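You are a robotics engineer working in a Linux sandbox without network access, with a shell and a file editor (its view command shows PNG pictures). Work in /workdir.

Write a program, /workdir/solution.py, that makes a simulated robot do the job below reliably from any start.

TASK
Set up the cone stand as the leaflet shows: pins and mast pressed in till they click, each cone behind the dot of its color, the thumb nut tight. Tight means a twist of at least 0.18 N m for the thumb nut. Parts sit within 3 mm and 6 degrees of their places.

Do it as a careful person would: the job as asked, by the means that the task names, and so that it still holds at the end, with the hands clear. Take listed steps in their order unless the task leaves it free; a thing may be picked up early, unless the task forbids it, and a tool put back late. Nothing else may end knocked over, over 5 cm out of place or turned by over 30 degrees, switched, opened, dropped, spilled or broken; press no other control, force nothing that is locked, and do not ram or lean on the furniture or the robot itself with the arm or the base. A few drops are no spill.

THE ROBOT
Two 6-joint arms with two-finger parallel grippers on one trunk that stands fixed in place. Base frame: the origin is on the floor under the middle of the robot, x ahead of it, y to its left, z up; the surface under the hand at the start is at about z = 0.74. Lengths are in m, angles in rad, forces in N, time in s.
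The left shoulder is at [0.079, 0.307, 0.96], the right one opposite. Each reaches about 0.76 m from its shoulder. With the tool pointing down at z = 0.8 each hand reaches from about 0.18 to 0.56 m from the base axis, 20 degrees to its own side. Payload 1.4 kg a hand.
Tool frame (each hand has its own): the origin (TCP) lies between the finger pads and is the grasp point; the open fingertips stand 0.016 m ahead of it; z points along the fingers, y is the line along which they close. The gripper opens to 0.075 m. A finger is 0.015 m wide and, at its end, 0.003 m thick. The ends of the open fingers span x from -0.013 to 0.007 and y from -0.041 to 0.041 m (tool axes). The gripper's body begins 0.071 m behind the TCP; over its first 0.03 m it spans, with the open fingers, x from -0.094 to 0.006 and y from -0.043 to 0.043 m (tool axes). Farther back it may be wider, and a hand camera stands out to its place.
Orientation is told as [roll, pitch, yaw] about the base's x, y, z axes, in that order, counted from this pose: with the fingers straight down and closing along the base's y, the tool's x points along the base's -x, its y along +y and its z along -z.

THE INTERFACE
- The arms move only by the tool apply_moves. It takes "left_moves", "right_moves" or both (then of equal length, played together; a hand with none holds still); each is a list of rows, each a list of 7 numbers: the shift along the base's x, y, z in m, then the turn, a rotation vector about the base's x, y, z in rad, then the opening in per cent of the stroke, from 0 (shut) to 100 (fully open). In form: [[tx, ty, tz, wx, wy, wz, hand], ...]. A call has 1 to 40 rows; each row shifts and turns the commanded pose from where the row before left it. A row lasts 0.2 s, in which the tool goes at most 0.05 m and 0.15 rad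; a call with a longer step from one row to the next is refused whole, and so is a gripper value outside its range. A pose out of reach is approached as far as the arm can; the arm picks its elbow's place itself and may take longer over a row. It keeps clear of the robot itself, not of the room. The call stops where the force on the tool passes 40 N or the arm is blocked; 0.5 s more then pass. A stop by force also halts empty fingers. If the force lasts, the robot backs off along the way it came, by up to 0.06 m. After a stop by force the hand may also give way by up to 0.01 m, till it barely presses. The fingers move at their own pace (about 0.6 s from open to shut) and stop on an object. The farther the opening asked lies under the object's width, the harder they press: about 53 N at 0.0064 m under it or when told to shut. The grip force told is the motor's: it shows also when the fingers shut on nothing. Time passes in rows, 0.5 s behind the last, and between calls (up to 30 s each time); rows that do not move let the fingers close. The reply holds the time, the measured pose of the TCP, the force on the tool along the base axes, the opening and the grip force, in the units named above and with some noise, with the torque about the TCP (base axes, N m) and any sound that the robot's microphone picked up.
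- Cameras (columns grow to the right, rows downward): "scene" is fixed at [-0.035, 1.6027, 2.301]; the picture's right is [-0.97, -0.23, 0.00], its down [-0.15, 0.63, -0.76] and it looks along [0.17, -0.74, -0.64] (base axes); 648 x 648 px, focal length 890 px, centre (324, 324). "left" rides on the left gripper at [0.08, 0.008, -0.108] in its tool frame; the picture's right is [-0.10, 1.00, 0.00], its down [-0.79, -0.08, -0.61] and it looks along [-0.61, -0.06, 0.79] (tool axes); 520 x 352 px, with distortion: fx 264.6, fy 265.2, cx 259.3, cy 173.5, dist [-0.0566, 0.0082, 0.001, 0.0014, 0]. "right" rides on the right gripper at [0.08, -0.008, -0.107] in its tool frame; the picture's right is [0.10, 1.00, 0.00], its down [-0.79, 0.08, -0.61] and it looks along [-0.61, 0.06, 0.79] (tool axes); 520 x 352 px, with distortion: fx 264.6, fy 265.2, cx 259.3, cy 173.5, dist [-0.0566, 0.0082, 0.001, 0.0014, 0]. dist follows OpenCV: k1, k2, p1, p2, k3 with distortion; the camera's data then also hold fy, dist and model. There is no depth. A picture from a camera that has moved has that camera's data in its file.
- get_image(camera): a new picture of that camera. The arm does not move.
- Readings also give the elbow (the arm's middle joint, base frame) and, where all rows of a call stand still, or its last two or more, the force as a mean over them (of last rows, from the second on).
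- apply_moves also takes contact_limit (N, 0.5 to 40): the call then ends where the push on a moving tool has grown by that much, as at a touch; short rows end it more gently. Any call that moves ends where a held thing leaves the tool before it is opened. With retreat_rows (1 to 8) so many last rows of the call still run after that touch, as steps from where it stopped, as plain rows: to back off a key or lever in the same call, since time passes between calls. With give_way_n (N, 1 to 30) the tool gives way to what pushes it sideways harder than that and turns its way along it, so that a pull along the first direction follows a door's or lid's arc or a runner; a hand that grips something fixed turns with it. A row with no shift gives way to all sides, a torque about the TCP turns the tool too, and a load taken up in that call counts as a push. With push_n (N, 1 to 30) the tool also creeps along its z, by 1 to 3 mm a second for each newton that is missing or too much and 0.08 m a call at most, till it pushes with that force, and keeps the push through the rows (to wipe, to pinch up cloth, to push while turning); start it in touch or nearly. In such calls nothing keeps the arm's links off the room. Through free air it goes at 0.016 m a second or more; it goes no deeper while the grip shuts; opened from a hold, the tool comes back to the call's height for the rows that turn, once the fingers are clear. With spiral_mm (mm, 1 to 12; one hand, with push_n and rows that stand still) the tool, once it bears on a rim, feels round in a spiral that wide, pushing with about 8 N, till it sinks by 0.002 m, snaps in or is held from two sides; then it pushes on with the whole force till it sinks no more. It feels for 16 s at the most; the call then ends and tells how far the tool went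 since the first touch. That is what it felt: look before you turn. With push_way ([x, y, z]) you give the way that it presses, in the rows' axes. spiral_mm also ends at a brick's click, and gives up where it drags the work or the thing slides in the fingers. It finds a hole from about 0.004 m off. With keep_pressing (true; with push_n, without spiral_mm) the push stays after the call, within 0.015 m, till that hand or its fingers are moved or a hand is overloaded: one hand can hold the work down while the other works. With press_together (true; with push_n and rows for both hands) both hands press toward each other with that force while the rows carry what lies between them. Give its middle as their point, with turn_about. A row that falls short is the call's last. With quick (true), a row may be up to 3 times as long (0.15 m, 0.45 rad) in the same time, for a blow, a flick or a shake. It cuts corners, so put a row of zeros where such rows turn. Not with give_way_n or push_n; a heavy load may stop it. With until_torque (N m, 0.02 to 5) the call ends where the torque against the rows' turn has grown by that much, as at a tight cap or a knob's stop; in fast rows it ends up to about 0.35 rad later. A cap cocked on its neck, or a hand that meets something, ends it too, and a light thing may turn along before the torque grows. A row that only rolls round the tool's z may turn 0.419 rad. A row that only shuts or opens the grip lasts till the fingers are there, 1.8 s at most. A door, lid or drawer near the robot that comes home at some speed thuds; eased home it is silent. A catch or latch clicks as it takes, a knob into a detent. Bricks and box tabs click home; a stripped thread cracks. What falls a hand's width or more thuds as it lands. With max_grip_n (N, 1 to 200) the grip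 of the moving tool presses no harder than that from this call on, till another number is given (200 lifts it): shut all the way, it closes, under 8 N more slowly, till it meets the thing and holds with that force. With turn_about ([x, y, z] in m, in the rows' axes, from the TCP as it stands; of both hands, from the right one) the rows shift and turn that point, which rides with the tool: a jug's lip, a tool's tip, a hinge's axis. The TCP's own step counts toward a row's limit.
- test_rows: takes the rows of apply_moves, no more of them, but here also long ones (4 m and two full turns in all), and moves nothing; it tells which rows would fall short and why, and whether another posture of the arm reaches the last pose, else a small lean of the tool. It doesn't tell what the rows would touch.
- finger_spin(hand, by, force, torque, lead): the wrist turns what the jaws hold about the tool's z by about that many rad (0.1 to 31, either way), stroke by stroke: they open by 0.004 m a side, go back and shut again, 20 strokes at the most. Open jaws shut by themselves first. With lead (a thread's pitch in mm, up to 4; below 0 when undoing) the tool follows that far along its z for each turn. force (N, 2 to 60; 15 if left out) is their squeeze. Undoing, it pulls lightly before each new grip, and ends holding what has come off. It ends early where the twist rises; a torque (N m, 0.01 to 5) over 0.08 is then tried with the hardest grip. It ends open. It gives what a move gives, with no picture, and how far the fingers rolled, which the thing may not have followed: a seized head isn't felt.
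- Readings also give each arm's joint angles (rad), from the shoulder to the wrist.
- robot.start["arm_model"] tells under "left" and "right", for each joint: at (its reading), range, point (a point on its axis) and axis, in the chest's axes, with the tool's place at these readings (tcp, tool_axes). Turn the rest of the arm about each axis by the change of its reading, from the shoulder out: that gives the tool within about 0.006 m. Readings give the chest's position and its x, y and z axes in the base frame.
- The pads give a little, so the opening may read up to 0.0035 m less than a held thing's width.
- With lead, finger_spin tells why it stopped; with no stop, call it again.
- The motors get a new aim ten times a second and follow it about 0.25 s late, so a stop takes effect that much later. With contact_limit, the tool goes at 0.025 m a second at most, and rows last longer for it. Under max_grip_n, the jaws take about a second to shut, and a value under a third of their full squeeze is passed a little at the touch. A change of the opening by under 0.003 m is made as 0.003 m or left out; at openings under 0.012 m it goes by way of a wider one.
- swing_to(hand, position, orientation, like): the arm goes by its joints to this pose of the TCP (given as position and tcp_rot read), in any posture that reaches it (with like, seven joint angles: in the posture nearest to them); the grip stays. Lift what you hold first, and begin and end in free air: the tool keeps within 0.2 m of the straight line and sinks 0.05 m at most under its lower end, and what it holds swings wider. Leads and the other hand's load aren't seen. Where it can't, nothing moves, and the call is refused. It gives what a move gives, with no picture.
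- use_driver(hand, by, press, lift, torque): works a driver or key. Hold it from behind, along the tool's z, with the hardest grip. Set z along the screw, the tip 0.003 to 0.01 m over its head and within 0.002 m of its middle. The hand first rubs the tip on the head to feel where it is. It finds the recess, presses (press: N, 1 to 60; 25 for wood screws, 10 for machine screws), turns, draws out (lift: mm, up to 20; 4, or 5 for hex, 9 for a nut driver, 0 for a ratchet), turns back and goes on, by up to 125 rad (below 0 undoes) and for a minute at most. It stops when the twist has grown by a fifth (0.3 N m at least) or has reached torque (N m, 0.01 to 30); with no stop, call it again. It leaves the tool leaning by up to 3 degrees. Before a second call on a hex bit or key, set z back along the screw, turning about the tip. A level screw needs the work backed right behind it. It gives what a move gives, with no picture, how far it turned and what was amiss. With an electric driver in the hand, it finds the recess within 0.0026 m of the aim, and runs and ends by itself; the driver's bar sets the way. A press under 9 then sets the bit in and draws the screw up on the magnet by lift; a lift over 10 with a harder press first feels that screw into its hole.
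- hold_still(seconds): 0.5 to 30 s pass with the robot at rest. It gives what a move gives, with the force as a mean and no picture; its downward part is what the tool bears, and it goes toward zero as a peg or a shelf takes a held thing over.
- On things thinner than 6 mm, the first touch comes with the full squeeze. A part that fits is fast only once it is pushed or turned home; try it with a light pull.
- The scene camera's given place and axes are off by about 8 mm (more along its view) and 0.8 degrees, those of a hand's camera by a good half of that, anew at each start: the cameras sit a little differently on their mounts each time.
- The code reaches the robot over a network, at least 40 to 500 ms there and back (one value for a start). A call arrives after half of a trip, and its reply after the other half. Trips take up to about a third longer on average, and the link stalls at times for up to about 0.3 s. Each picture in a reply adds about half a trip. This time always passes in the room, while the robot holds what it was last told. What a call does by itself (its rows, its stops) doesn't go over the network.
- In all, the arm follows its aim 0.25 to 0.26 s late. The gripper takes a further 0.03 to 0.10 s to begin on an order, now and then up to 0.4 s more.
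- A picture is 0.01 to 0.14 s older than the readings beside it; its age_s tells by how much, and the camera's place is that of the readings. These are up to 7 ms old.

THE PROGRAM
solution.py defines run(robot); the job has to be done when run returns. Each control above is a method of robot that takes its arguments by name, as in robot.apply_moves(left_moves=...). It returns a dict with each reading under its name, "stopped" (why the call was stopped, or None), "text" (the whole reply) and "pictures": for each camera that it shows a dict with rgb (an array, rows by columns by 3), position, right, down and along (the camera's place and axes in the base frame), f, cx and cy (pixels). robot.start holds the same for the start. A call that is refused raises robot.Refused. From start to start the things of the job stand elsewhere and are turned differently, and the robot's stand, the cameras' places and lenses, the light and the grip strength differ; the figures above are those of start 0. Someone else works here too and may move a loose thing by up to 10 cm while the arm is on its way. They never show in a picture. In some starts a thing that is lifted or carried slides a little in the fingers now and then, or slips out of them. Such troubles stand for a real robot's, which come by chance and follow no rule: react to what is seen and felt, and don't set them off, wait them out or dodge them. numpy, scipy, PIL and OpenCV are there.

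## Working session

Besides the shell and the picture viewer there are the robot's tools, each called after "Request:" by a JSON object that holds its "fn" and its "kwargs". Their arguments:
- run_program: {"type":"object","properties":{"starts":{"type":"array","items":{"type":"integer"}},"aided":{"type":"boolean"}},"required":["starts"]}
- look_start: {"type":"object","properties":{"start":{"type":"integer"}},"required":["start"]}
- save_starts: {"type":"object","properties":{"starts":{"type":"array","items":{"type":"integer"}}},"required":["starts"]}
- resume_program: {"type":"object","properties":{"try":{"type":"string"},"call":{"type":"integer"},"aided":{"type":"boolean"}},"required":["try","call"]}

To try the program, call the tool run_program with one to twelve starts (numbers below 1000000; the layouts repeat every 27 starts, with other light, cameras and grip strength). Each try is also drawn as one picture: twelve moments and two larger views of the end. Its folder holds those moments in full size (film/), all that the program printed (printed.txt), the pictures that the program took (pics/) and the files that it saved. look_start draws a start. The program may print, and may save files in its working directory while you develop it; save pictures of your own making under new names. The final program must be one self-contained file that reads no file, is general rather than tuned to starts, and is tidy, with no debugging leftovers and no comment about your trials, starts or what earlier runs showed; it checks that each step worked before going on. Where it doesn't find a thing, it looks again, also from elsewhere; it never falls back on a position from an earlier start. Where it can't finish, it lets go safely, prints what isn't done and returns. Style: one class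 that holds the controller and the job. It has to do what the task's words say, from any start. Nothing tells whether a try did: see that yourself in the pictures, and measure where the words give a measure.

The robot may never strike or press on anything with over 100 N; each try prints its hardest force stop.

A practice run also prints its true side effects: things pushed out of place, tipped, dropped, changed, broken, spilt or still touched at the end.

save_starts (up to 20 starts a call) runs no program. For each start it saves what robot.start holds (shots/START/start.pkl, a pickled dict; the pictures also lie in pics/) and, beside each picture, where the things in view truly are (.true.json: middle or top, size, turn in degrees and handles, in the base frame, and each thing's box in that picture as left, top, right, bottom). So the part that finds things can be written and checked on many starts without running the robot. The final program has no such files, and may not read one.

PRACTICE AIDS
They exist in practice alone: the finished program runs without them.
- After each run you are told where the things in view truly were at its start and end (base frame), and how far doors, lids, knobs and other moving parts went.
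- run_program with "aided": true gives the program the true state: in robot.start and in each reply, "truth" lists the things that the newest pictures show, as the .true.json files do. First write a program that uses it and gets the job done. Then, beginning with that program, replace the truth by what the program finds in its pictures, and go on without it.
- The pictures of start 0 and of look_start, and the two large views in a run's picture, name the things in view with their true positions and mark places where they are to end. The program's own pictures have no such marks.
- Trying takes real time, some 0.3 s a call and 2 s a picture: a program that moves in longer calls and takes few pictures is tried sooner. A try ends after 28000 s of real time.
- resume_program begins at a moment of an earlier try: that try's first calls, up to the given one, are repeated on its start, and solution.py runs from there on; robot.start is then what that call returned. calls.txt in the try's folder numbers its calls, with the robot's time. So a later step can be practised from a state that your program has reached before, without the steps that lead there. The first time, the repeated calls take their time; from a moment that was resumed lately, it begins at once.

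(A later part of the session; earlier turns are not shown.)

Request:
{"fn": "run_program", "kwargs": {"starts": [2,1,10,13], "aided": true}}

```text
start 2: the program ran to its end; ended at 431 s after 265 calls; force stops 0; side effects: cs holder3 is still touched; picture: runs/023_start2/film.png
truly, at the start (base frame, m): cone stand base middle [0.432, 0.064, 0.762], turned -84.0 degrees; cone holder middle [0.332, 0.592, 0.755], turned 135.0 degrees; yellow thread cone middle [0.521, -0.329, 0.791], turned -73.0 degrees; cone holder middle [0.467, 0.538, 0.76], turned -71.0 degrees; green thread cone middle [0.411, -0.17, 0.791], turned -90.0 degrees; cone holder middle [0.286, 0.162, 0.755], turned -144.0 degrees; red thread cone middle [0.401, -0.305, 0.791], turned -90.0 degrees; cone holder middle [0.375, 0.323, 0.763], turned -14.0 degrees; blue thread cone middle [0.489, -0.147, 0.791], turned -118.0 degrees; thread guide bar middle [0.275, -0.132, 0.755], turned -81.0 degrees; spool pin middle [0.436, 0.475, 0.793], turned -90.0 degrees; spool pin middle [0.436, 0.415, 0.793], turned -90.0 degrees; spool pin middle [0.436, 0.355, 0.793], turned -90.0 degrees; spool pin middle [0.436, 0.295, 0.793], turned -90.0 degrees; square mast middle [0.516, 0.415, 0.843], turned -90.0 degrees; thumb nut middle [0.511, 0.315, 0.755], turned -90.0 degrees
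truly, at the end (base frame, m): cone stand base middle [0.432, 0.064, 0.762], turned -84.0 degrees; cone holder middle [0.332, 0.592, 0.755], turned 135.0 degrees; yellow thread cone middle [0.521, -0.329, 0.791], turned -73.0 degrees; cone holder middle [0.467, 0.538, 0.76], turned -71.0 degrees; green thread cone middle [0.411, -0.17, 0.791], turned -90.0 degrees; cone holder middle [0.286, 0.162, 0.755], turned -144.0 degrees; red thread cone middle [0.401, -0.305, 0.791], turned -90.0 degrees; cone holder middle [0.426, -0.043, 0.882], turned -54.0 degrees; blue thread cone middle [0.489, -0.147, 0.791], turned -118.0 degrees; thread guide bar middle [0.275, -0.132, 0.755], turned -81.0 degrees; spool pin middle [0.405, 0.169, 0.79], turned -145.0 degrees; spool pin middle [0.412, 0.098, 0.79], turned -129.0 degrees; spool pin middle [0.428, -0.045, 0.79], turned -143.0 degrees; spool pin middle [0.42, 0.027, 0.79], turned -138.0 degrees; square mast middle [0.516, 0.416, 0.843], turned -90.0 degrees; thumb nut middle [0.511, 0.315, 0.755], turned -90.0 degrees

start 1: the program ran to its end; ended at 153 s after 81 calls; force stops 0; side effects: cs base is still touched; picture: runs/023_start1/film.png
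truly, at the start (base frame, m): cone stand base middle [0.493, -0.142, 0.762], turned -87.0 degrees; cone holder middle [0.348, 0.267, 0.763], turned 160.0 degrees; yellow thread cone middle [0.57, -0.498, 0.791], turned 94.0 degrees; cone holder middle [0.628, 0.099, 0.759], turned -57.0 degrees; green thread cone middle [0.464, -0.377, 0.791], turned -89.0 degrees; cone holder middle [0.447, 0.268, 0.763], turned -83.0 degrees; red thread cone middle [0.455, -0.512, 0.791], turned -89.0 degrees; cone holder middle [0.358, 0.037, 0.761], turned -32.0 degrees; blue thread cone middle [0.546, -0.377, 0.791], turned -3.0 degrees; thread guide bar middle [0.37, -0.453, 0.756], turned -89.0 degrees; spool pin middle [0.499, 0.268, 0.793], turned -92.0 degrees; spool pin middle [0.497, 0.208, 0.793], turned -92.0 degrees; spool pin middle [0.494, 0.148, 0.793], turned -92.0 degrees; spool pin middle [0.492, 0.088, 0.793], turned -92.0 degrees; square mast middle [0.577, 0.205, 0.843], turned -92.0 degrees; thumb nut middle [0.568, 0.105, 0.755], turned -92.0 degrees
truly, at the end (base frame, m): cone stand base middle [0.416, -0.144, 0.762], turned -87.0 degrees; cone holder middle [0.348, 0.267, 0.763], turned 160.0 degrees; yellow thread cone middle [0.57, -0.498, 0.791], turned 94.0 degrees; cone holder middle [0.628, 0.099, 0.759], turned -57.0 degrees; green thread cone middle [0.464, -0.377, 0.791], turned -89.0 degrees; cone holder middle [0.447, 0.268, 0.763], turned -83.0 degrees; red thread cone middle [0.455, -0.512, 0.791], turned -89.0 degrees; cone holder middle [0.358, 0.037, 0.761], turned -32.0 degrees; blue thread cone middle [0.546, -0.377, 0.791], turned -3.0 degrees; thread guide bar middle [0.37, -0.453, 0.756], turned -89.0 degrees; spool pin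 middle [0.499, 0.268, 0.793], turned -92.0 degrees; spool pin middle [0.497, 0.208, 0.793], turned -92.0 degrees; spool pin middle [0.494, 0.148, 0.793], turned -92.0 degrees; spool pin middle [0.492, 0.088, 0.793], turned -92.0 degrees; square mast middle [0.577, 0.205, 0.843], turned -92.0 degrees; thumb nut middle [0.568, 0.105, 0.755], turned -92.0 degrees
Traceback (most recent call last):
  File "solution.py", line 2051, in run
    try: s.run()
         ~~~~~^^
  File "solution.py", line 1930, in run
    self.persist(self.fit_next, kind)
    ~~~~~~~~~~~~^^^^^^^^^^^^^^^^^^^^^
  File "solution.py", line 2007, in persist
    return super().persist(logged, *a)
           ~~~~~~~~~~~~~~~^^^^^^^^^^^^
  File "solution.py", line 1911, in persist
    return step(*arguments)
  File "solution.py", line 2002, in logged
    try: return step(*a)
                ~~~~^^^^
  File "solution.py", line 1866, in fit_next
    self.bring_base_near()
    ~~~~~~~~~~~~~~~~~~~~^^
  File "solution.py", line 1803, in bring_base_near
    self.pull_base(goal)
    ~~~~~~~~~~~~~~^^^^^^
  File "solution.py", line 2039, in pull_base
    s.note('PULL', show(s.base.frame), '->', show(goal)); super().pull_base(goal); s.note('  base', show(s.base.frame))
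                                                          ~~~~~~~~~~~~~~~~~^^^^^^
  File "solution.py", line 1822, in pull_base
    self.drag(hand, move @ start)
    ~~~~~~~~~^^^^^^^^^^^^^^^^^^^^
  File "solution.py", line 1843, in drag
    self.bear(hand, pose(-(rest + force * GIVE) * way) @ goal, 0 * UP, np.outer(np.linspace(force, 0, 5), way))
    ~~~~~~~~~^^^^^^^^^^^^^^^^^^^^^^^^^^^^^^^^^^^^^^^^^^^^^^^^^^^^^^^^^^^^^^^^^^^^^^^^^^^^^^^^^^^^^^^^^^^^^^^^^^
  File "solution.py", line 988, in bear
    self.follow(hand, path, [lead_for(hand.side, path[-1], carry(goal, point), force)
    ~~~~~~~~~~~^^^^^^^^^^^^^^^^^^^^^^^^^^^^^^^^^^^^^^^^^^^^^^^^^^^^^^^^^^^^^^^^^^^^^^
  File "solution.py", line 963, in follow
    self.send(hand, aims if pushes is None else np.add(aims, pushes))
                                                ~~~~~~^^^^^^^^^^^^^^
ValueError: operands could not be broadcast together with shapes (5,6) (6,6)

start 10: the program ran to its end; ended at 431 s after 229 calls; force stops 0; side effects: cs pin3 is still touched; picture: runs/023_start10/film.png
truly, at the start (base frame, m): cone stand base middle [0.414, 0.006, 0.762], turned -89.0 degrees; cone holder middle [0.236, 0.521, 0.755], turned 116.0 degrees; yellow thread cone middle [0.454, -0.371, 0.791], turned -91.0 degrees; cone holder middle [0.23, 0.077, 0.755], turned 36.0 degrees; green thread cone middle [0.348, -0.215, 0.791], turned 114.0 degrees; cone holder middle [0.281, 0.219, 0.763], turned -179.0 degrees; red thread cone middle [0.354, -0.359, 0.791], turned -91.0 degrees; cone holder middle [0.358, 0.541, 0.755], turned 16.0 degrees; blue thread cone middle [0.479, -0.205, 0.791], turned 26.0 degrees; thread guide bar middle [0.234, -0.098, 0.753], turned 106.0 degrees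; spool pin middle [0.402, 0.416, 0.793], turned -89.0 degrees; spool pin middle [0.403, 0.356, 0.793], turned -89.0 degrees; spool pin middle [0.404, 0.296, 0.793], turned -89.0 degrees; spool pin middle [0.405, 0.236, 0.793], turned -89.0 degrees; square mast middle [0.483, 0.358, 0.843], turned -89.0 degrees; thumb nut middle [0.48, 0.258, 0.755], turned -89.0 degrees
truly, at the end (base frame, m): cone stand base middle [0.414, 0.006, 0.762], turned -89.0 degrees; cone holder middle [0.236, 0.521, 0.755], turned 116.0 degrees; yellow thread cone middle [0.454, -0.371, 0.791], turned -91.0 degrees; cone holder middle [0.23, 0.077, 0.755], turned 36.0 degrees; green thread cone middle [0.348, -0.215, 0.791], turned 114.0 degrees; cone holder middle [0.281, 0.219, 0.763], turned -179.0 degrees; red thread cone middle [0.354, -0.359, 0.791], turned -91.0 degrees; cone holder middle [0.358, 0.541, 0.755], turned 16.0 degrees; blue thread cone middle [0.479, -0.205, 0.791], turned 26.0 degrees; thread guide bar middle [0.234, -0.098, 0.753], turned 106.0 degrees; spool pin middle [0.4, -0.102, 0.79], turned -150.0 degrees; spool pin middle [0.403, 0.356, 0.793], turned -89.0 degrees; spool pin middle [0.398, -0.031, 0.79], turned -133.0 degrees; spool pin middle [0.376, 0.115, 0.851], turned -109.0 degrees; square mast middle [0.483, 0.358, 0.843], turned -89.0 degrees; thumb nut middle [0.48, 0.258, 0.755], turned -89.0 degrees
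Trouble: the left arm was stopped: stopped in row 3 (left hand): the arm was blocked; the commanded pose is now the measured one.
Trouble: the left arm was stopped: stopped in row 3 (left hand): the arm was blocked; the commanded pose is now the measured one.

start 13: the program ran to its end; ended at 183 s after 106 calls; force stops 0; side effects: cs base is still touched; picture: runs/023_start13/film.png
truly, at the start (base frame, m): cone stand base middle [0.551, -0.037, 0.762], turned -90.0 degrees; cone holder middle [0.527, 0.444, 0.76], turned -133.0 degrees; yellow thread cone middle [0.601, -0.415, 0.791], turned -90.0 degrees; cone holder middle [0.36, 0.337, 0.759], turned 109.0 degrees; green thread cone middle [0.511, -0.27, 0.791], turned -90.0 degrees; cone holder middle [0.667, 0.273, 0.759], turned -87.0 degrees; red thread cone middle [0.501, -0.405, 0.791], turned -90.0 degrees; cone holder middle [0.418, -0.113, 0.755], turned 131.0 degrees; blue thread cone middle [0.608, -0.275, 0.791], turned 167.0 degrees; thread guide bar middle [0.359, -0.323, 0.748], turned 89.0 degrees; spool pin middle [0.548, 0.379, 0.793], turned -101.0 degrees; spool pin middle [0.537, 0.32, 0.793], turned -101.0 degrees; spool pin middle [0.526, 0.261, 0.793], turned -101.0 degrees; spool pin middle [0.515, 0.202, 0.793], turned -101.0 degrees; square mast middle [0.616, 0.305, 0.843], turned -101.0 degrees; thumb nut middle [0.592, 0.208, 0.755], turned -101.0 degrees
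truly, at the end (base frame, m): cone stand base middle [0.417, -0.041, 0.762], turned -91.0 degrees; cone holder middle [0.527, 0.444, 0.76], turned -133.0 degrees; yellow thread cone middle [0.601, -0.415, 0.791], turned -90.0 degrees; cone holder middle [0.36, 0.337, 0.759], turned 109.0 degrees; green thread cone middle [0.511, -0.27, 0.791], turned -90.0 degrees; cone holder middle [0.667, 0.273, 0.759], turned -87.0 degrees; red thread cone middle [0.501, -0.405, 0.791], turned -90.0 degrees; cone holder middle [0.422, 0.233, 0.763], turned 174.0 degrees; blue thread cone middle [0.608, -0.275, 0.791], turned 167.0 degrees; thread guide bar middle [0.359, -0.323, 0.748], turned 89.0 degrees; spool pin middle [0.548, 0.379, 0.793], turned -101.0 degrees; spool pin middle [0.537, 0.32, 0.793], turned -101.0 degrees; spool pin middle [0.526, 0.261, 0.793], turned -101.0 degrees; spool pin middle [0.515, 0.202, 0.793], turned -101.0 degrees; square mast middle [0.616, 0.305, 0.843], turned -101.0 degrees; thumb nut middle [0.592, 0.208, 0.755], turned -101.0 degrees
Traceback (most recent call last):
  File "solution.py", line 2051, in run
    try: s.run()
         ~~~~~^^
  File "solution.py", line 1930, in run
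    self.persist(self.fit_next, kind)
    ~~~~~~~~~~~~^^^^^^^^^^^^^^^^^^^^^
  File "solution.py", line 2007, in persist
    return super().persist(logged, *a)
           ~~~~~~~~~~~~~~~^^^^^^^^^^^^
  File "solution.py", line 1911, in persist
    return step(*arguments)
  File "solution.py", line 2002, in logged
    try: return step(*a)
                ~~~~^^^^
  File "solution.py", line 1866, in fit_next
    self.bring_base_near()
    ~~~~~~~~~~~~~~~~~~~~^^
  File "solution.py", line 1803, in bring_base_near
    self.pull_base(goal)
    ~~~~~~~~~~~~~~^^^^^^
  File "solution.py", line 2039, in pull_base
    s.note('PULL', show(s.base.frame), '->', show(goal)); super().pull_base(goal); s.note('  base', show(s.base.frame))
                                                          ~~~~~~~~~~~~~~~~~^^^^^^
  File "solution.py", line 1822, in pull_base
    self.drag(hand, move @ start)
    ~~~~~~~~~^^^^^^^^^^^^^^^^^^^^
  File "solution.py", line 1843, in drag
    self.bear(hand, pose(-(rest + force * GIVE) * way) @ goal, 0 * UP, np.outer(np.linspace(force, 0, 5), way))
    ~~~~~~~~~^^^^^^^^^^^^^^^^^^^^^^^^^^^^^^^^^^^^^^^^^^^^^^^^^^^^^^^^^^^^^^^^^^^^^^^^^^^^^^^^^^^^^^^^^^^^^^^^^^
  File "solution.py", line 988, in bear
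    self.follow(hand, path, [lead_for(hand.side, path[-1], carry(goal, point), force)
    ~~~~~~~~~~~^^^^^^^^^^^^^^^^^^^^^^^^^^^^^^^^^^^^^^^^^^^^^^^^^^^^^^^^^^^^^^^^^^^^^^
  File "solution.py", line 963, in follow
    self.send(hand, aims if pushes is None else np.add(aims, pushes))
                                                ~~~~~~^^^^^^^^^^^^^^
ValueError: operands could not be broadcast together with shapes (5,6) (6,6)
```

```bash
cd /workdir && ls && wc -l src/*.py dev.py && ls runs | tail -20
```

```text
__pycache__
a2.py
a3.py
a4.py
a5.py
a6.py
cal.pkl
cam.py
dev.py
dump.py
dump.txt
dump2.py
e1.py
e2.py
ed.py
kin.py
lib.py
mk.sh
mont.py
off.py
old
pics
runs
shots
shots.py
solution.py
src
start0
t1.py
t2.py
t3.py
t4.py
t5.py
t6.py
v
x1.py
x2.py
x3.py
xl.py
   252 src/a_geo.py
   293 src/b_vis.py
   273 src/c_parts.py
   407 src/d_ctl.py
   201 src/e_see.py
   161 src/f_plan.py
   357 src/g_job.py
   110 dev.py
  2054 total
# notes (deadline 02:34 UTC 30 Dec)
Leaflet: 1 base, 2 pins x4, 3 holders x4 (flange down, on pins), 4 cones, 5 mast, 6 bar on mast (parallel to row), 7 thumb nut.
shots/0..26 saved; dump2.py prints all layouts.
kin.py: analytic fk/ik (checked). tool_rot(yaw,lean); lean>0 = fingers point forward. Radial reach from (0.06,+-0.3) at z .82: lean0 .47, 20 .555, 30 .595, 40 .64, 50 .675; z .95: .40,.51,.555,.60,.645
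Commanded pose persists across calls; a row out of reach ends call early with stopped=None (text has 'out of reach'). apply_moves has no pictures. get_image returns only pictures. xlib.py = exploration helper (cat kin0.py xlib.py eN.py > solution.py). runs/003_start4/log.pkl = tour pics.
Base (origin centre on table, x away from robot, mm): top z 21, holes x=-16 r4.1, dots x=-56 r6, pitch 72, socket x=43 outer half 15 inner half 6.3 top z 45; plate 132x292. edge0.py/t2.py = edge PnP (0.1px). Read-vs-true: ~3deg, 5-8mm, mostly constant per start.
runs/004_start6,11/log.pkl: finger pics (tag finger) + calibration poses (tag cal). Base is loose & may be moved by 'someone' early (start 11: +55mm).
Joints: backlash-like deadband mrad ~[5,14,11,11,9,8]; decaying dither (8 rows, 1.5x) gives ~0.7mm. Real time ~0.7 s per sim s, 2 starts ran in parallel.
'arm would meet the other arm' also cuts a call short (cmd pose then = where it got to).
018_start19
018_start2
018_start21
018_start23
018_start26
018_start3
018_start5
018_start6
018_start9
019_start1
019_start2
020_start2
021_start2
021_start5
021_start9
022_start2
023_start1
023_start10
023_start13
023_start2
```

```bash
cd /workdir && cat src/a_geo.py src/c_parts.py
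```

```text
"""Sets up the cone stand: pins, holders, cones, mast, guide bar and thumb nut.

The arms' readings are off by millimetres and degrees, so the hand cameras do the measuring.
Each camera is first tied to its fingers, then both arms are calibrated on the stand's base, and
every part is found by fitting its outline to the edges in a picture.  Poses are 4 x 4 matrices.
"""
import functools
import itertools
import math
from types import SimpleNamespace as Record

import cv2
import numpy as np
from scipy.linalg import block_diag
from scipy.ndimage import distance_transform_edt
from scipy.spatial.transform import Rotation

MM = 0.001
DEG = math.pi / 180
UP = np.array([0.0, 0.0, 1.0])
TABLE, TRAY = 0.74, 0.748

# ------------------------------------------------------------------------------------ poses


def turn(vector):
    """Rotation matrix of a rotation vector."""
    return cv2.Rodrigues(np.asarray(vector, float))[0]


def turn_of(matrix):
    """Rotation vector of a rotation matrix."""
    return Rotation.from_matrix(matrix[:3, :3]).as_rotvec()


def pose(position=(0, 0, 0), rotation=np.eye(3)):
    result = np.eye(4)
    result[:3, :3], result[:3, 3] = rotation, position
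    return result


def shift(x=0.0, y=0.0, z=0.0):
    return pose((x, y, z))


def spin(angle):
    return pose(rotation=turn(UP * angle))


def nudge(step):
    """Pose of a six-vector: a shift and a rotation vector."""
    return pose(step[:3], turn(step[3:]))


def gap(start, end):
    """The six-vector that leads from one pose to another, in the first one's axes."""
    between = inverse(start) @ end
    return np.r_[between[:3, 3], turn_of(between)]


def inverse(frame):
    return pose(-frame[:3, 3] @ frame[:3, :3], frame[:3, :3].T)


def carry(frame, points):
    return np.asarray(points) @ frame[:3, :3].T + frame[:3, 3]


def place_of(frame):
    return frame[:3, 3]


def heading(frame):
    return math.atan2(frame[1, 0], frame[0, 0])


def tilt_of(frame):
    return math.acos(min(1.0, frame[2, 2]))


def wrap(angle, period=2 * math.pi):
    return (angle + period / 2) % period - period / 2


def norm(vectors):
    return np.linalg.norm(vectors, axis=-1)


def unit(vectors):
    return vectors / (norm(vectors)[..., None] + 1e-12)


def skew(v):
    return np.array([[0, -v[2], v[1]], [v[2], 0, -v[0]], [-v[1], v[0], 0]])


def transport(frame):
    """Matrix that turns a six-vector in a frame's axes into one in its parent's axes."""
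    rotation = frame[:3, :3]
    return np.block([[rotation, skew(frame[:3, 3]) @ rotation], [np.zeros((3, 3)), rotation]])


def spread(*sigmas):
    return np.diag(np.square(sigmas))


FINGERS_DOWN = np.diag([-1.0, 1.0, -1.0])


def hand_pose(position, yaw, lean):
    """Tool pose that faces along yaw, with the fingers leaning forward from straight down."""
    return pose(position, turn(UP * yaw) @ turn([0, -lean, 0]) @ FINGERS_DOWN)


# -------------------------------------------------------------------------------------- arm

SHOULDER_OUT, UPPER_ARM, FOREARM, WRIST = 0.02, 0.264, (0.245, 0.06), 0.074
WRIST_TO_TOOL = np.array([0.044, 0.0, 0.1663])
TOOL_AXES = np.array([[0, 0, 1.0], [0, 1, 0], [-1, 0, 0]])
JOINT_LOW = np.array([-2.0, -1.535, 0.035, -1.535, 0.035, -2.059])
JOINT_HIGH = np.array([2.0, 2.059, 3.054, 1.535, 3.106, 2.059])
JOINT_LAG = np.array([6, 13, 10, 10, 10, 8]) * 1e-3   # how far friction keeps each joint behind
JOINT_STIFFNESS = np.array([80, 80, 80, 10, 10, 10.0])
ARM_ERRORS = np.r_[[0.03] * 6, [0.002] * 3, [0.004] * 3, [0.04] * 3]


def shoulder(side):
    """Where the first joint's axis is; side is 1 for the right arm and -1 for the left."""
    return np.array([0.06, -0.3 * side, 0.96])


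def forward(side, q):
    """Tool pose, joint places and joint axes for six joint angles."""
    first = turn((0, 0, side * q[0]))
    upper = first @ turn((0, q[1], 0))
    fore = upper @ turn((0, q[2] - math.pi / 2, 0))
    wrist = fore @ turn((0, q[3], 0))
    swung = wrist @ turn((0, 0, side * (math.pi / 2 - q[4])))
    tool = swung @ turn((side * q[5], 0, 0)) @ TOOL_AXES
    places = np.cumsum([shoulder(side), SHOULDER_OUT * first[:, 0], UPPER_ARM * upper[:, 2],
                        fore @ (FOREARM[0], 0, FOREARM[1]), WRIST * wrist[:, 0], 0 * UP], axis=0)
    axes = np.array([side * UP, *[first[:, 1]] * 3, -side * wrist[:, 2], side * swung[:, 0]])
    return pose(places[5] + tool @ WRIST_TO_TOOL, tool), places, axes


def backward(side, tool):
    """Joint angles for a tool pose, or None if it is too far."""
    wrist = carry(tool, -WRIST_TO_TOOL) - shoulder(side)
    swing = math.atan2(wrist[1], wrist[0])
    m = turn((0, 0, -swing)) @ tool[:3, :3] @ TOOL_AXES.T
    pitch = math.atan2(-m[2, 0], m[0, 0])
    out = math.hypot(wrist[0], wrist[1]) - SHOULDER_OUT - WRIST * math.cos(pitch)
    up = wrist[2] + WRIST * math.sin(pitch)
    fore = math.hypot(*FOREARM)
    cosine = (out * out + up * up - UPPER_ARM ** 2 - fore ** 2) / (2 * UPPER_ARM * fore)
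    if abs(cosine) > 1:
        return None
    bend = math.acos(cosine)
    q2 = math.atan2(out, up) - math.atan2(fore * math.sin(bend), UPPER_ARM + fore * cosine)
    q3 = bend + math.atan2(FOREARM[1], FOREARM[0])
    return np.array([side * swing, q2, q3, pitch - q2 - q3 + math.pi / 2,
                     math.pi / 2 - side * math.asin(max(-1.0, min(1.0, m[1, 0]))),
                     side * math.atan2(-m[1, 2], m[1, 1])])


def joint_room(q):
    """How far the joints are from their ends and the elbow from being stretched."""
    if q is None:
        return -1.0
    return min((q - JOINT_LOW).min(), (JOINT_HIGH - q).min(), (q[2] - 0.4) / 3)


def lead_for(side, q, point, force):
    """How far the command must lead the soft joints for them to put a force on a point."""
    _, places, axes = forward(side, q)
    return (np.cross(point - places, force) * axes).sum(1) / JOINT_STIFFNESS


def weight_torques(q):
    """Rough torque of the arm's own weight on the shoulder, elbow and wrist."""
    fore = q[1] + q[2] - math.pi / 2
    wrist = 1.6 * math.cos(fore + q[3])
    elbow = wrist + 4.5 * math.cos(fore - 0.24)
    return np.array([elbow + 7.6 * math.sin(q[1]), elbow, wrist])


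def joint_errors(errors, q):
    """True minus read joint angles.  errors: six offsets, three sags, the tool's six-vector."""
    return errors[:6] + np.r_[0, errors[6:9] * weight_torques(q), 0, 0]


def true_tool(side, errors, q):
    return forward(side, q + joint_errors(errors, q))[0] @ nudge(errors[9:])


def read_joints(side, errors, tool):
    """The joint readings at which the tool truly has this pose, or None."""
    true = backward(side, tool @ inverse(nudge(errors[9:])))
    if true is None:
        return None
    return true - joint_errors(errors, true - errors[:6])


# -------------------------------------------------------------------------------- clearance

FINGER_BALLS = 24


@functools.lru_cache(64)
def hand_balls(opening):
    """Balls (x, y, z, radius) in the tool frame that fill the fingers, gripper and camera."""
    finger = [(4, 1.5, 13, 3), (-4, 1.5, 13, 3), (3, 3, 0, 4), (-12, 3, 0, 4), (2, 5, -15, 6),
              (-25, 5, -15, 6), (-2, 9, -35, 10), (-22, 9, -35, 10), (-40, 7, -35, 8),
              (-6, 14, -58, 15), (-32, 14, -58, 15), (-58, 12, -58, 14)]
    balls = [(x, s * (y + opening / MM / 2), z, r) for x, y, z, r in finger for s in (-1, 1)]
    balls += [(x, y, -85, 20) for x in (-12, -44, -76) for y in (-28, 0, 28)]
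    balls += [(-44, 0, -125, 35), (-44, 0, -165, 38), (-95, 0, -165, 35)]
    balls += [(x, 0, -118, 9) for x in (0, 20, 40, 60)] + [(88, 0, -118, 19)]
    return np.array(balls) * MM


def block(frame, half_x, half_y, radius, low, high):
    """An upright obstacle with a rounded rectangle as its footprint."""
    return [*frame[:2, 3], heading(frame), half_x, half_y, radius, low, high]


def floor(height):
    return block(shift(0.6), 0.45, 1.2, 0.0, 0.6, height)


def clearance(balls, blocks):
    """Least distance from any of the balls to any of the blocks."""
    x, y, yaw, half_x, half_y, radius, low, high = np.asarray(blocks).T
    dx, dy, z = balls[:, :1] - x, balls[:, 1:2] - y, balls[:, 2:3]
    along = np.maximum(abs(dx * np.cos(yaw) + dy * np.sin(yaw)) - half_x, 0)
    across = np.maximum(abs(dy * np.cos(yaw) - dx * np.sin(yaw)) - half_y, 0)
    beside, above = np.hypot(along, across) - radius, np.maximum(low - z, z - high)
    outside = np.hypot(np.maximum(beside, 0), np.maximum(above, 0))
    return (outside + np.minimum(np.maximum(beside, above), 0) - balls[:, 3:]).min()



def apart(balls, others):
    """Least distance between two sets of balls."""
    return (norm(balls[:, None, :3] - others[:, :3]) - balls[:, 3:] - others[:, 3]).min()


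def limb_balls(side, q):
    """Balls along the forearm and the hand, as wide as the robot keeps its arms apart."""
    flange, places, _ = forward(side, q)
    line = [*np.linspace(places[2], places[3], 7), *np.linspace(places[4], carry(flange, (-0.044, 0, -0.09)), 4)]
    return np.c_[line, np.full(len(line), 0.075)]

# ------------------------------------------------------------------------------------ parts
# A part's frame lies in the middle of its underside, with z up; the bar runs along its y.

# The stacked convex pieces of each kind: half x, half y, lower and upper radius, low, high (mm).
SHAPES = {'pin': [(0, 0, 4, 4, 0, 12), (0, 0, 6, 6, 12, 79), (0, 0, 6, 4, 79, 82)],
          'mast': [(6, 6, 0, 0, 0, 168), (0, 0, 2.8, 2.8, 168, 190)],
          'holder': [(0, 0, 26.5, 26.5, 0, 3.7), (0, 0, 21.2, 17.6, 3.7, 30)],
          'cone': [(0, 0, 27.3, 20.4, 9, 75), (0, 0, 14.3, 14.3, 75, 86)],
          'bar': [(11, 122, 0, 0, 0, 16)],
          'nut': [(0, 0, 12.9, 12.9, 0, 15)],
          'rack': [(15, 115, 0, 0, 0, 16)],
          'block': [(20, 20, 0, 0, 0, 30)],
          'base': [(66, 146, 0, 0, 0, 21)],
          'socket': [(15, 15, 0, 0, 0, 24)]}
# Circles on a kind's top: y, radius (mm) and shade.
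RINGS = {'holder': [(0, 6.7, 1)], 'cone': [(0, 11.9, 1)], 'nut': [(0, 3.4, 1)],
         'bar': [(y, 5, -1) for y in (-108, -36, 36, 108)] + [(0, 3.3, 1)]}
SHADES = {'holder': 1, 'nut': 1}
SUNK = {('pin', 'rack'): 11.9, ('pin', 'base'): 11.9, ('mast', 'rack'): 30, ('mast', 'base'): 24}
RACK_SEATS = {'pin': [shift(0, y, 0.004) for y in (0.09, 0.03, -0.03, -0.09)], 'mast': [shift(0.08, 0.03)]}


def piece_corners(half_x, half_y, lower, upper, low, high):
    count = 32 if lower else 4
    angles = (np.arange(count) + 0.5) * 2 * math.pi / count
    out = np.c_[np.cos(angles), np.sin(angles)]
    return np.vstack([np.c_[np.sign(out) * (half_x, half_y) + radius * out, np.full(count, z)]
                      for radius, z in ((lower, low), (upper, high))]) * MM


def silhouette(kind):
    """The outline of a kind: the rim of its pieces as seen from an eye, and its rings."""
    pieces = [piece_corners(*piece) for piece in SHAPES[kind]]
    top = SHAPES[kind][-1][-1] * MM

    def outline(eye):
        ahead = unit(UP * top / 2 - eye)
        across = unit(np.cross(ahead, (0.123, 0.456, 0.789)))
        spacing = norm(UP * top / 2 - eye) / 130

        def flat(points):
            return (points - eye) @ np.c_[np.cross(ahead, across), across] / np.maximum(
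                (points - eye) @ ahead, 1e-3)[:, None]

        rims = [piece[cv2.convexHull(np.float32(100 * flat(piece)), returnPoints=False)[:, 0]]
                for piece in pieces]
        rows = []
        for rim in rims:
            edges = np.roll(rim, -1, 0) - rim
            lengths = norm(np.cross(edges, unit(rim - eye)))
            ends = np.cumsum(lengths)
            at = np.arange(spacing / 2, ends[-1], spacing)
            index = np.searchsorted(ends, at)
            points = rim[index] + edges[index] * (1 - (ends[index] - at) / lengths[index])[:, None]
            free = np.minimum(ends[index] - at, at - ends[index] + lengths[index]) > (
                0.5 * spacing * (len(rim) < 9))
            for other in rims:
                if other is not rim:
                    walls = unit(np.cross(other - eye, np.roll(other, -1, 0) - eye))
                    free &= ((points - eye) @ walls.T).max(1) > 0.4 * spacing
            rows.append(np.c_[points, unit(edges[index]), np.full(len(at), SHADES.get(kind, 0))][free])
        if eye[2] - top > 0.3 * norm(eye):
            rows += [arc(np.array([0, y * MM, top]), radius * MM, int(5 * radius * MM / spacing) + 1, shade)
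                     for y, radius, shade in RINGS.get(kind, ())]
        return np.vstack(rows)

    return outline


def filling(kind):
    """Balls (x, y, z, radius) that fill a kind."""
    balls = []
    for half_x, half_y, radius, _, low, high in SHAPES[kind]:
        size = min(half_x + radius, (high - low) / 2, 12)
        inner = piece_corners(max(half_x - size, 0), 0, max(radius - size, 1e-3), 0, 0, 0)[:32:4] / MM
        balls += [(x, y + along, z, size) for x, y, _ in np.unique(inner.round(1) + 0.0, axis=0)
                  for along in np.linspace(-1, 1, 1 + half_y // 10) * max(half_y - size, 0)
                  for z in np.linspace(low + size, high - size, max(1, int((high - low) / size / 1.5)))]
    return np.array(balls) * MM


OUTLINES = {kind: silhouette(kind) for kind in SHAPES}
HULLS = {kind: np.vstack([piece_corners(*piece) for piece in SHAPES[kind]]) for kind in SHAPES}
BALLS = {kind: filling(kind) for kind in SHAPES}


class Part:
    """A thing of the job.  It lies loose, sits in a parent or is held by a hand."""

    def __init__(self, kind, colour=None, parent=None, seat=None):
        self.kind, self.colour, self.done = kind, colour, False
        self.frame, self.last = None, (0.4, 0.0, TABLE)    # no frame: it is lost
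        self.parent, self.seat = parent, seat              # seat: its pose in the parent's frame
        self.hand, self.grip = None, None                  # grip: its pose in the tool's frame
        self.taken = None                                  # the grip as it was at first


def outline_of(part):
    """A part's outline without what is sunk in its parent."""
    sunk = SUNK.get((part.kind, part.parent and part.parent.kind), -1) * MM
    return lambda eye: (lambda rows: rows[rows[:, 2] >= sunk])(OUTLINES[part.kind](eye))


def balls_at(frame, balls):
    return np.c_[carry(frame, balls[:, :3]), balls[:, 3]]


def blocks_of(part):
    if tilt_of(part.frame) > 40 * DEG:
        return [block(shift(x, y), 0, 0, radius, z - radius, z + radius)
                for x, y, z, radius in balls_at(part.frame, BALLS[part.kind])]
    blocks = []
    for half_x, half_y, radius, _, low, high in np.array(SHAPES[part.kind]) * MM:
        middle = part.frame @ shift(z=(low + high) / 2)
        rise = (high - low) / 2 + abs(middle[2, :2]) @ (half_x + radius, half_y + radius)
        blocks.append(block(middle, half_x, half_y, radius, middle[2, 3] - rise, middle[2, 3] + rise))
    return blocks


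# ---------------------------------------------------------------------------------- finding

# Against the base's cream: log of red and of blue over green, tolerance, least and most green.
TINTS = {'dark': (-0.04, 0.12, 0.2, 0.0, 0.42), 'wood': (0.27, -0.12, 0.18, 0.1, 0.62),
         'teal': (-0.75, 0.1, 0.35, 0.2, 1.2), 'yellow': (0.24, -1.15, 0.55, 0.2, 1.0),
         'green': (-0.67, -0.44, 0.33, 0.15, 0.9), 'red': (1.15, 0.1, 0.6, 0.05, 0.6),
         'blue': (-0.58, 0.6, 0.33, 0.1, 0.7)}
# For each kind: its tint, and the height, half x, half y and radius of its middle section (mm).
SECTIONS = {'holder': ('dark', 14, 0, 0, 20), 'nut': ('dark', 11, 0, 0, 11), 'cone': (None, 35, 0, 0, 22),
            'bar': ('teal', 15, 9, 120, 0), 'rack': ('wood', 16, 13, 113, 0)}
CELL = 0.004
CELLS = np.stack(np.meshgrid(np.arange(0.1, 0.86, CELL), np.arange(-0.76, 0.76, CELL), indexing='ij'), -1)


def tint_mask(shot, tint):
    red, blue, tolerance, least, most = TINTS[tint]
    r, g, b = np.moveaxis((shot.smooth + 1) / shot.hand.cream, 2, 0)
    near = np.hypot(np.log(r / g) - red, np.log(b / g) - blue) < tolerance
    return np.float32(near & (g > least) & (g < most))


def likely_places(views, kind, tint, count):
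    """Upright poses, best first, where the views agree on a patch of the tint of the kind's size."""
    height, half_x, half_y, radius = np.array(SECTIONS[kind][1:]) * MM
    points = np.dstack([CELLS, np.full(CELLS.shape[:2], TABLE + height)])
    votes, sights = 0, 0
    for shot, hidden in views:
        pixels = project(shot, points)
        weight = in_view(shot, pixels, hidden) / norm(points - place_of(shot.camera)) ** 2
        votes, sights = votes + weight * sample(tint_mask(shot, tint), pixels), sights + weight
    share = np.float32(votes / (sights + 0.3))
    size = int((half_y + radius) / CELL) + 6
    x, y = np.mgrid[-size:size + 1, -size:size + 1] * CELL
    yaws, scores = np.arange(-90, 90, 4 if half_y else 180) * DEG, []
    for yaw in yaws:
        out = np.hypot(np.maximum(abs(x * math.cos(yaw) + y * math.sin(yaw)) - half_x, 0),
                       np.maximum(abs(y * math.cos(yaw) - x * math.sin(yaw)) - half_y, 0)) - radius
        inside, around = out <= 0, (out > 2 * CELL) & (out < 5 * CELL)
        scores.append(cv2.filter2D(share, -1, inside / inside.sum() - 0.6 * around / around.sum()))
    best, frames = np.max(scores, 0), []
    while len(frames) < count and best.max() > 0.25:
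        i, j = np.unravel_index(best.argmax(), best.shape)
        frames.append(shift(*CELLS[i, j], TABLE + 4 * MM) @ spin(yaws[np.argmax([s[i, j] for s in scores])]))
        best[norm(CELLS - CELLS[i, j]) < 1.5 * (half_x + radius)] = 0
    return frames


def sight_of(shot, hidden, outline, frame):
    """How well an outline at a pose shows in a shot: its visible points times their share."""
    if carry(inverse(shot.camera), place_of(frame))[2] < 0.02:
        return 0.0
    seen = in_view(shot, trace(shot, frame, outline)[1], hidden)
    return seen.sum() * seen.mean()


def match(view, outline, frames, offsets, doubt):
    """Fits an outline in a (shot, hidden mask) pair, starting at the best of the shifted poses."""
    start = max((best_shift(view[0], frame, outline, offsets, view[1]) for frame in frames),
                key=lambda pair: pair[1])[0]
    fit = fit_outline([view], outline, start, start, doubt, (5, 4, 3, 2, 2))
    fit.camera = view[0].camera
    return fit


def fuse(fits):
    """One pose from fits in several shots, whose cameras are each a little off."""
    fits = sorted(fits, key=lambda fit: -fit.share)
    best, information, pull = fits[0], 0, 0
    for fit in fits:
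        if fit.share > 0.7 * best.share and norm(gap(best.frame, fit.frame)[:3]) < 0.02:
            lever = transport(inverse(fit.frame) @ fit.camera)
            weight = np.linalg.inv(4 * fit.doubt + lever @ spread(*[0.002] * 3, *[0.01] * 3) @ lever.T)
            information, pull = information + weight, pull + weight @ gap(best.frame, fit.frame)
    return Record(frame=best.frame @ nudge(np.linalg.solve(information, pull)),
                  share=np.mean([fit.share for fit in fits[:2]]))


def ground_map(views):
    """For each cell, whether it is bare table and whether it is a tray."""
    points = np.dstack([CELLS, np.full(CELLS.shape[:2], TABLE + 2 * MM)])
    layers = []
    for shot, hidden in views:
        pixels = project(shot, points)
        colour = (sample(shot.smooth, pixels) + 1) / shot.hand.cream
        layers.append(np.ma.array(np.log(colour[..., 0] / colour[..., 2]), mask=~in_view(shot, pixels, hidden)))
    warmth = np.ma.median(np.ma.stack(layers), 0)
    nearest = distance_transform_edt(np.ma.getmaskarray(warmth), return_indices=True)[1]
    warmth = cv2.medianBlur(np.float32(warmth.data[tuple(nearest)]), 5)
    return (warmth > 0.055) & (warmth < 0.22), warmth < -0.14


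def on_map(layer, points):
    index = np.clip(np.round((points[:, :2] - CELLS[0, 0]) / CELL), 0, np.array(layer.shape) - 1).astype(int)
    return layer[index[:, 0], index[:, 1]]


def clutter_blocks(known, behind):
    """Blocks along the rims of whatever hides the ground behind a line, such as the leaflet."""
    unknown = cv2.morphologyEx(np.uint8(~known), cv2.MORPH_OPEN, np.ones((9, 9), np.uint8))
    inner = cv2.erode(unknown, np.ones((7, 7), np.uint8))
    rim = (inner > cv2.erode(inner, np.ones((13, 13), np.uint8))) & (CELLS[..., 0] > behind)
    return [block(shift(x, y), 0, 0, 0.02, TABLE, TABLE + 0.17) for x, y in CELLS[::6, ::6][rim[::6, ::6]]
            if math.hypot(x - 0.06, abs(y) - 0.3) < 0.8]


# ----------------------------------------------------------------------------------- grasps

def grip_spec(height, ahead, width, wide, lift, force, leans, azimuths=range(0, 360, 15), turns=None):
    """How a kind is held.

    The pads' middle lies at a height on it and ahead of the TCP; the fingers open wide, close to
    its width and lift it (all in mm).  The first of the leans is the best.  The hand may face along
    the azimuths in its frame, and it fits its place at the turns (all in degrees).
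    """
    return Record(height=height * MM, ahead=ahead * MM, width=width * MM, wide=wide * MM, lift=lift * MM,
                  force=force, leans=leans, azimuths=azimuths, turns=turns or azimuths)


GRIPS = {'pin': grip_spec(62, 0, 11.5, 38, 24, 60, (25, 18, 32, 38, 44, 50)),
         'holder': grip_spec(23.5, 0, 40, 62, 25, 30, (12, 3, 20, 28, 35, 41, 46)),
         'cone': grip_spec(66, 0, 45, 66, 25, 20, (15, 5, 23, 30, 36, 42, 48)),
         'mast': grip_spec(140, 0, 11.5, 38, 40, 60, (18, 10, 25, 31, 37, 43, 49), range(0, 360, 90)),
         'bar': grip_spec(12, 9, 22, 46, 30, 40, (15, 5, 23, 30, 35, 40, 44), (90, 270), (0, 180)),
         'nut': grip_spec(11.5, 9, 25, 44, 30, 20, (20, 12, 26, 32, 38, 44)),
         'socket': grip_spec(17, 4, 30, 56, 0, 50, (20, 10, 28, 35, 41, 47), (0,))}
HOVER = 0.012
PECKS = np.array([(0, 0), (0, 0), (0.9, 0), (-0.9, 0), (0, 0.9), (0, -0.9), (1.2, 1.2), (-1.2, -1.2), (1.2, -1.2),
                  (-1.2, 1.2)]) * MM


def between_pads(part, grip):
    """A part's pose in the tool's frame after the closing pads have squared and centred it."""
    height = shift(z=GRIPS[part.kind].height)
    point, up = carry(grip, place_of(height)) * (1, 0, 1), unit(grip[:3, 2] * (1, 0, 1))
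    across = unit(np.cross(up, grip[:3, 0]))
    if SHAPES[part.kind][0][0]:
        across = max((0, 1, 0), (0, -1, 0), np.cross(up, (0, 1, 0)), np.cross(up, (0, -1, 0)), key=across.dot)
    return pose(point, np.c_[np.cross(across, up), across, up]) @ inverse(height)


def new_place(parent, seat, entry=0, free=0, lookouts=0, slack=3, colour=None):
    """Where a part goes: a seat in its parent's frame, or in the robot's for no parent.

    entry is how far above its seat the part first meets its counterpart, and free how far above it
    it stops sliding freely.  The other hand watches from so many lookouts while it is lined up to
    within the slack (all in mm).
    """
    return Record(parent=parent, seat=seat, entry=entry * MM, free=free * MM, lookouts=lookouts,
                  slack=slack * MM, colour=colour)


def place_frame(place):
    return place.seat if place.parent is None else place.parent.frame @ place.seat
```

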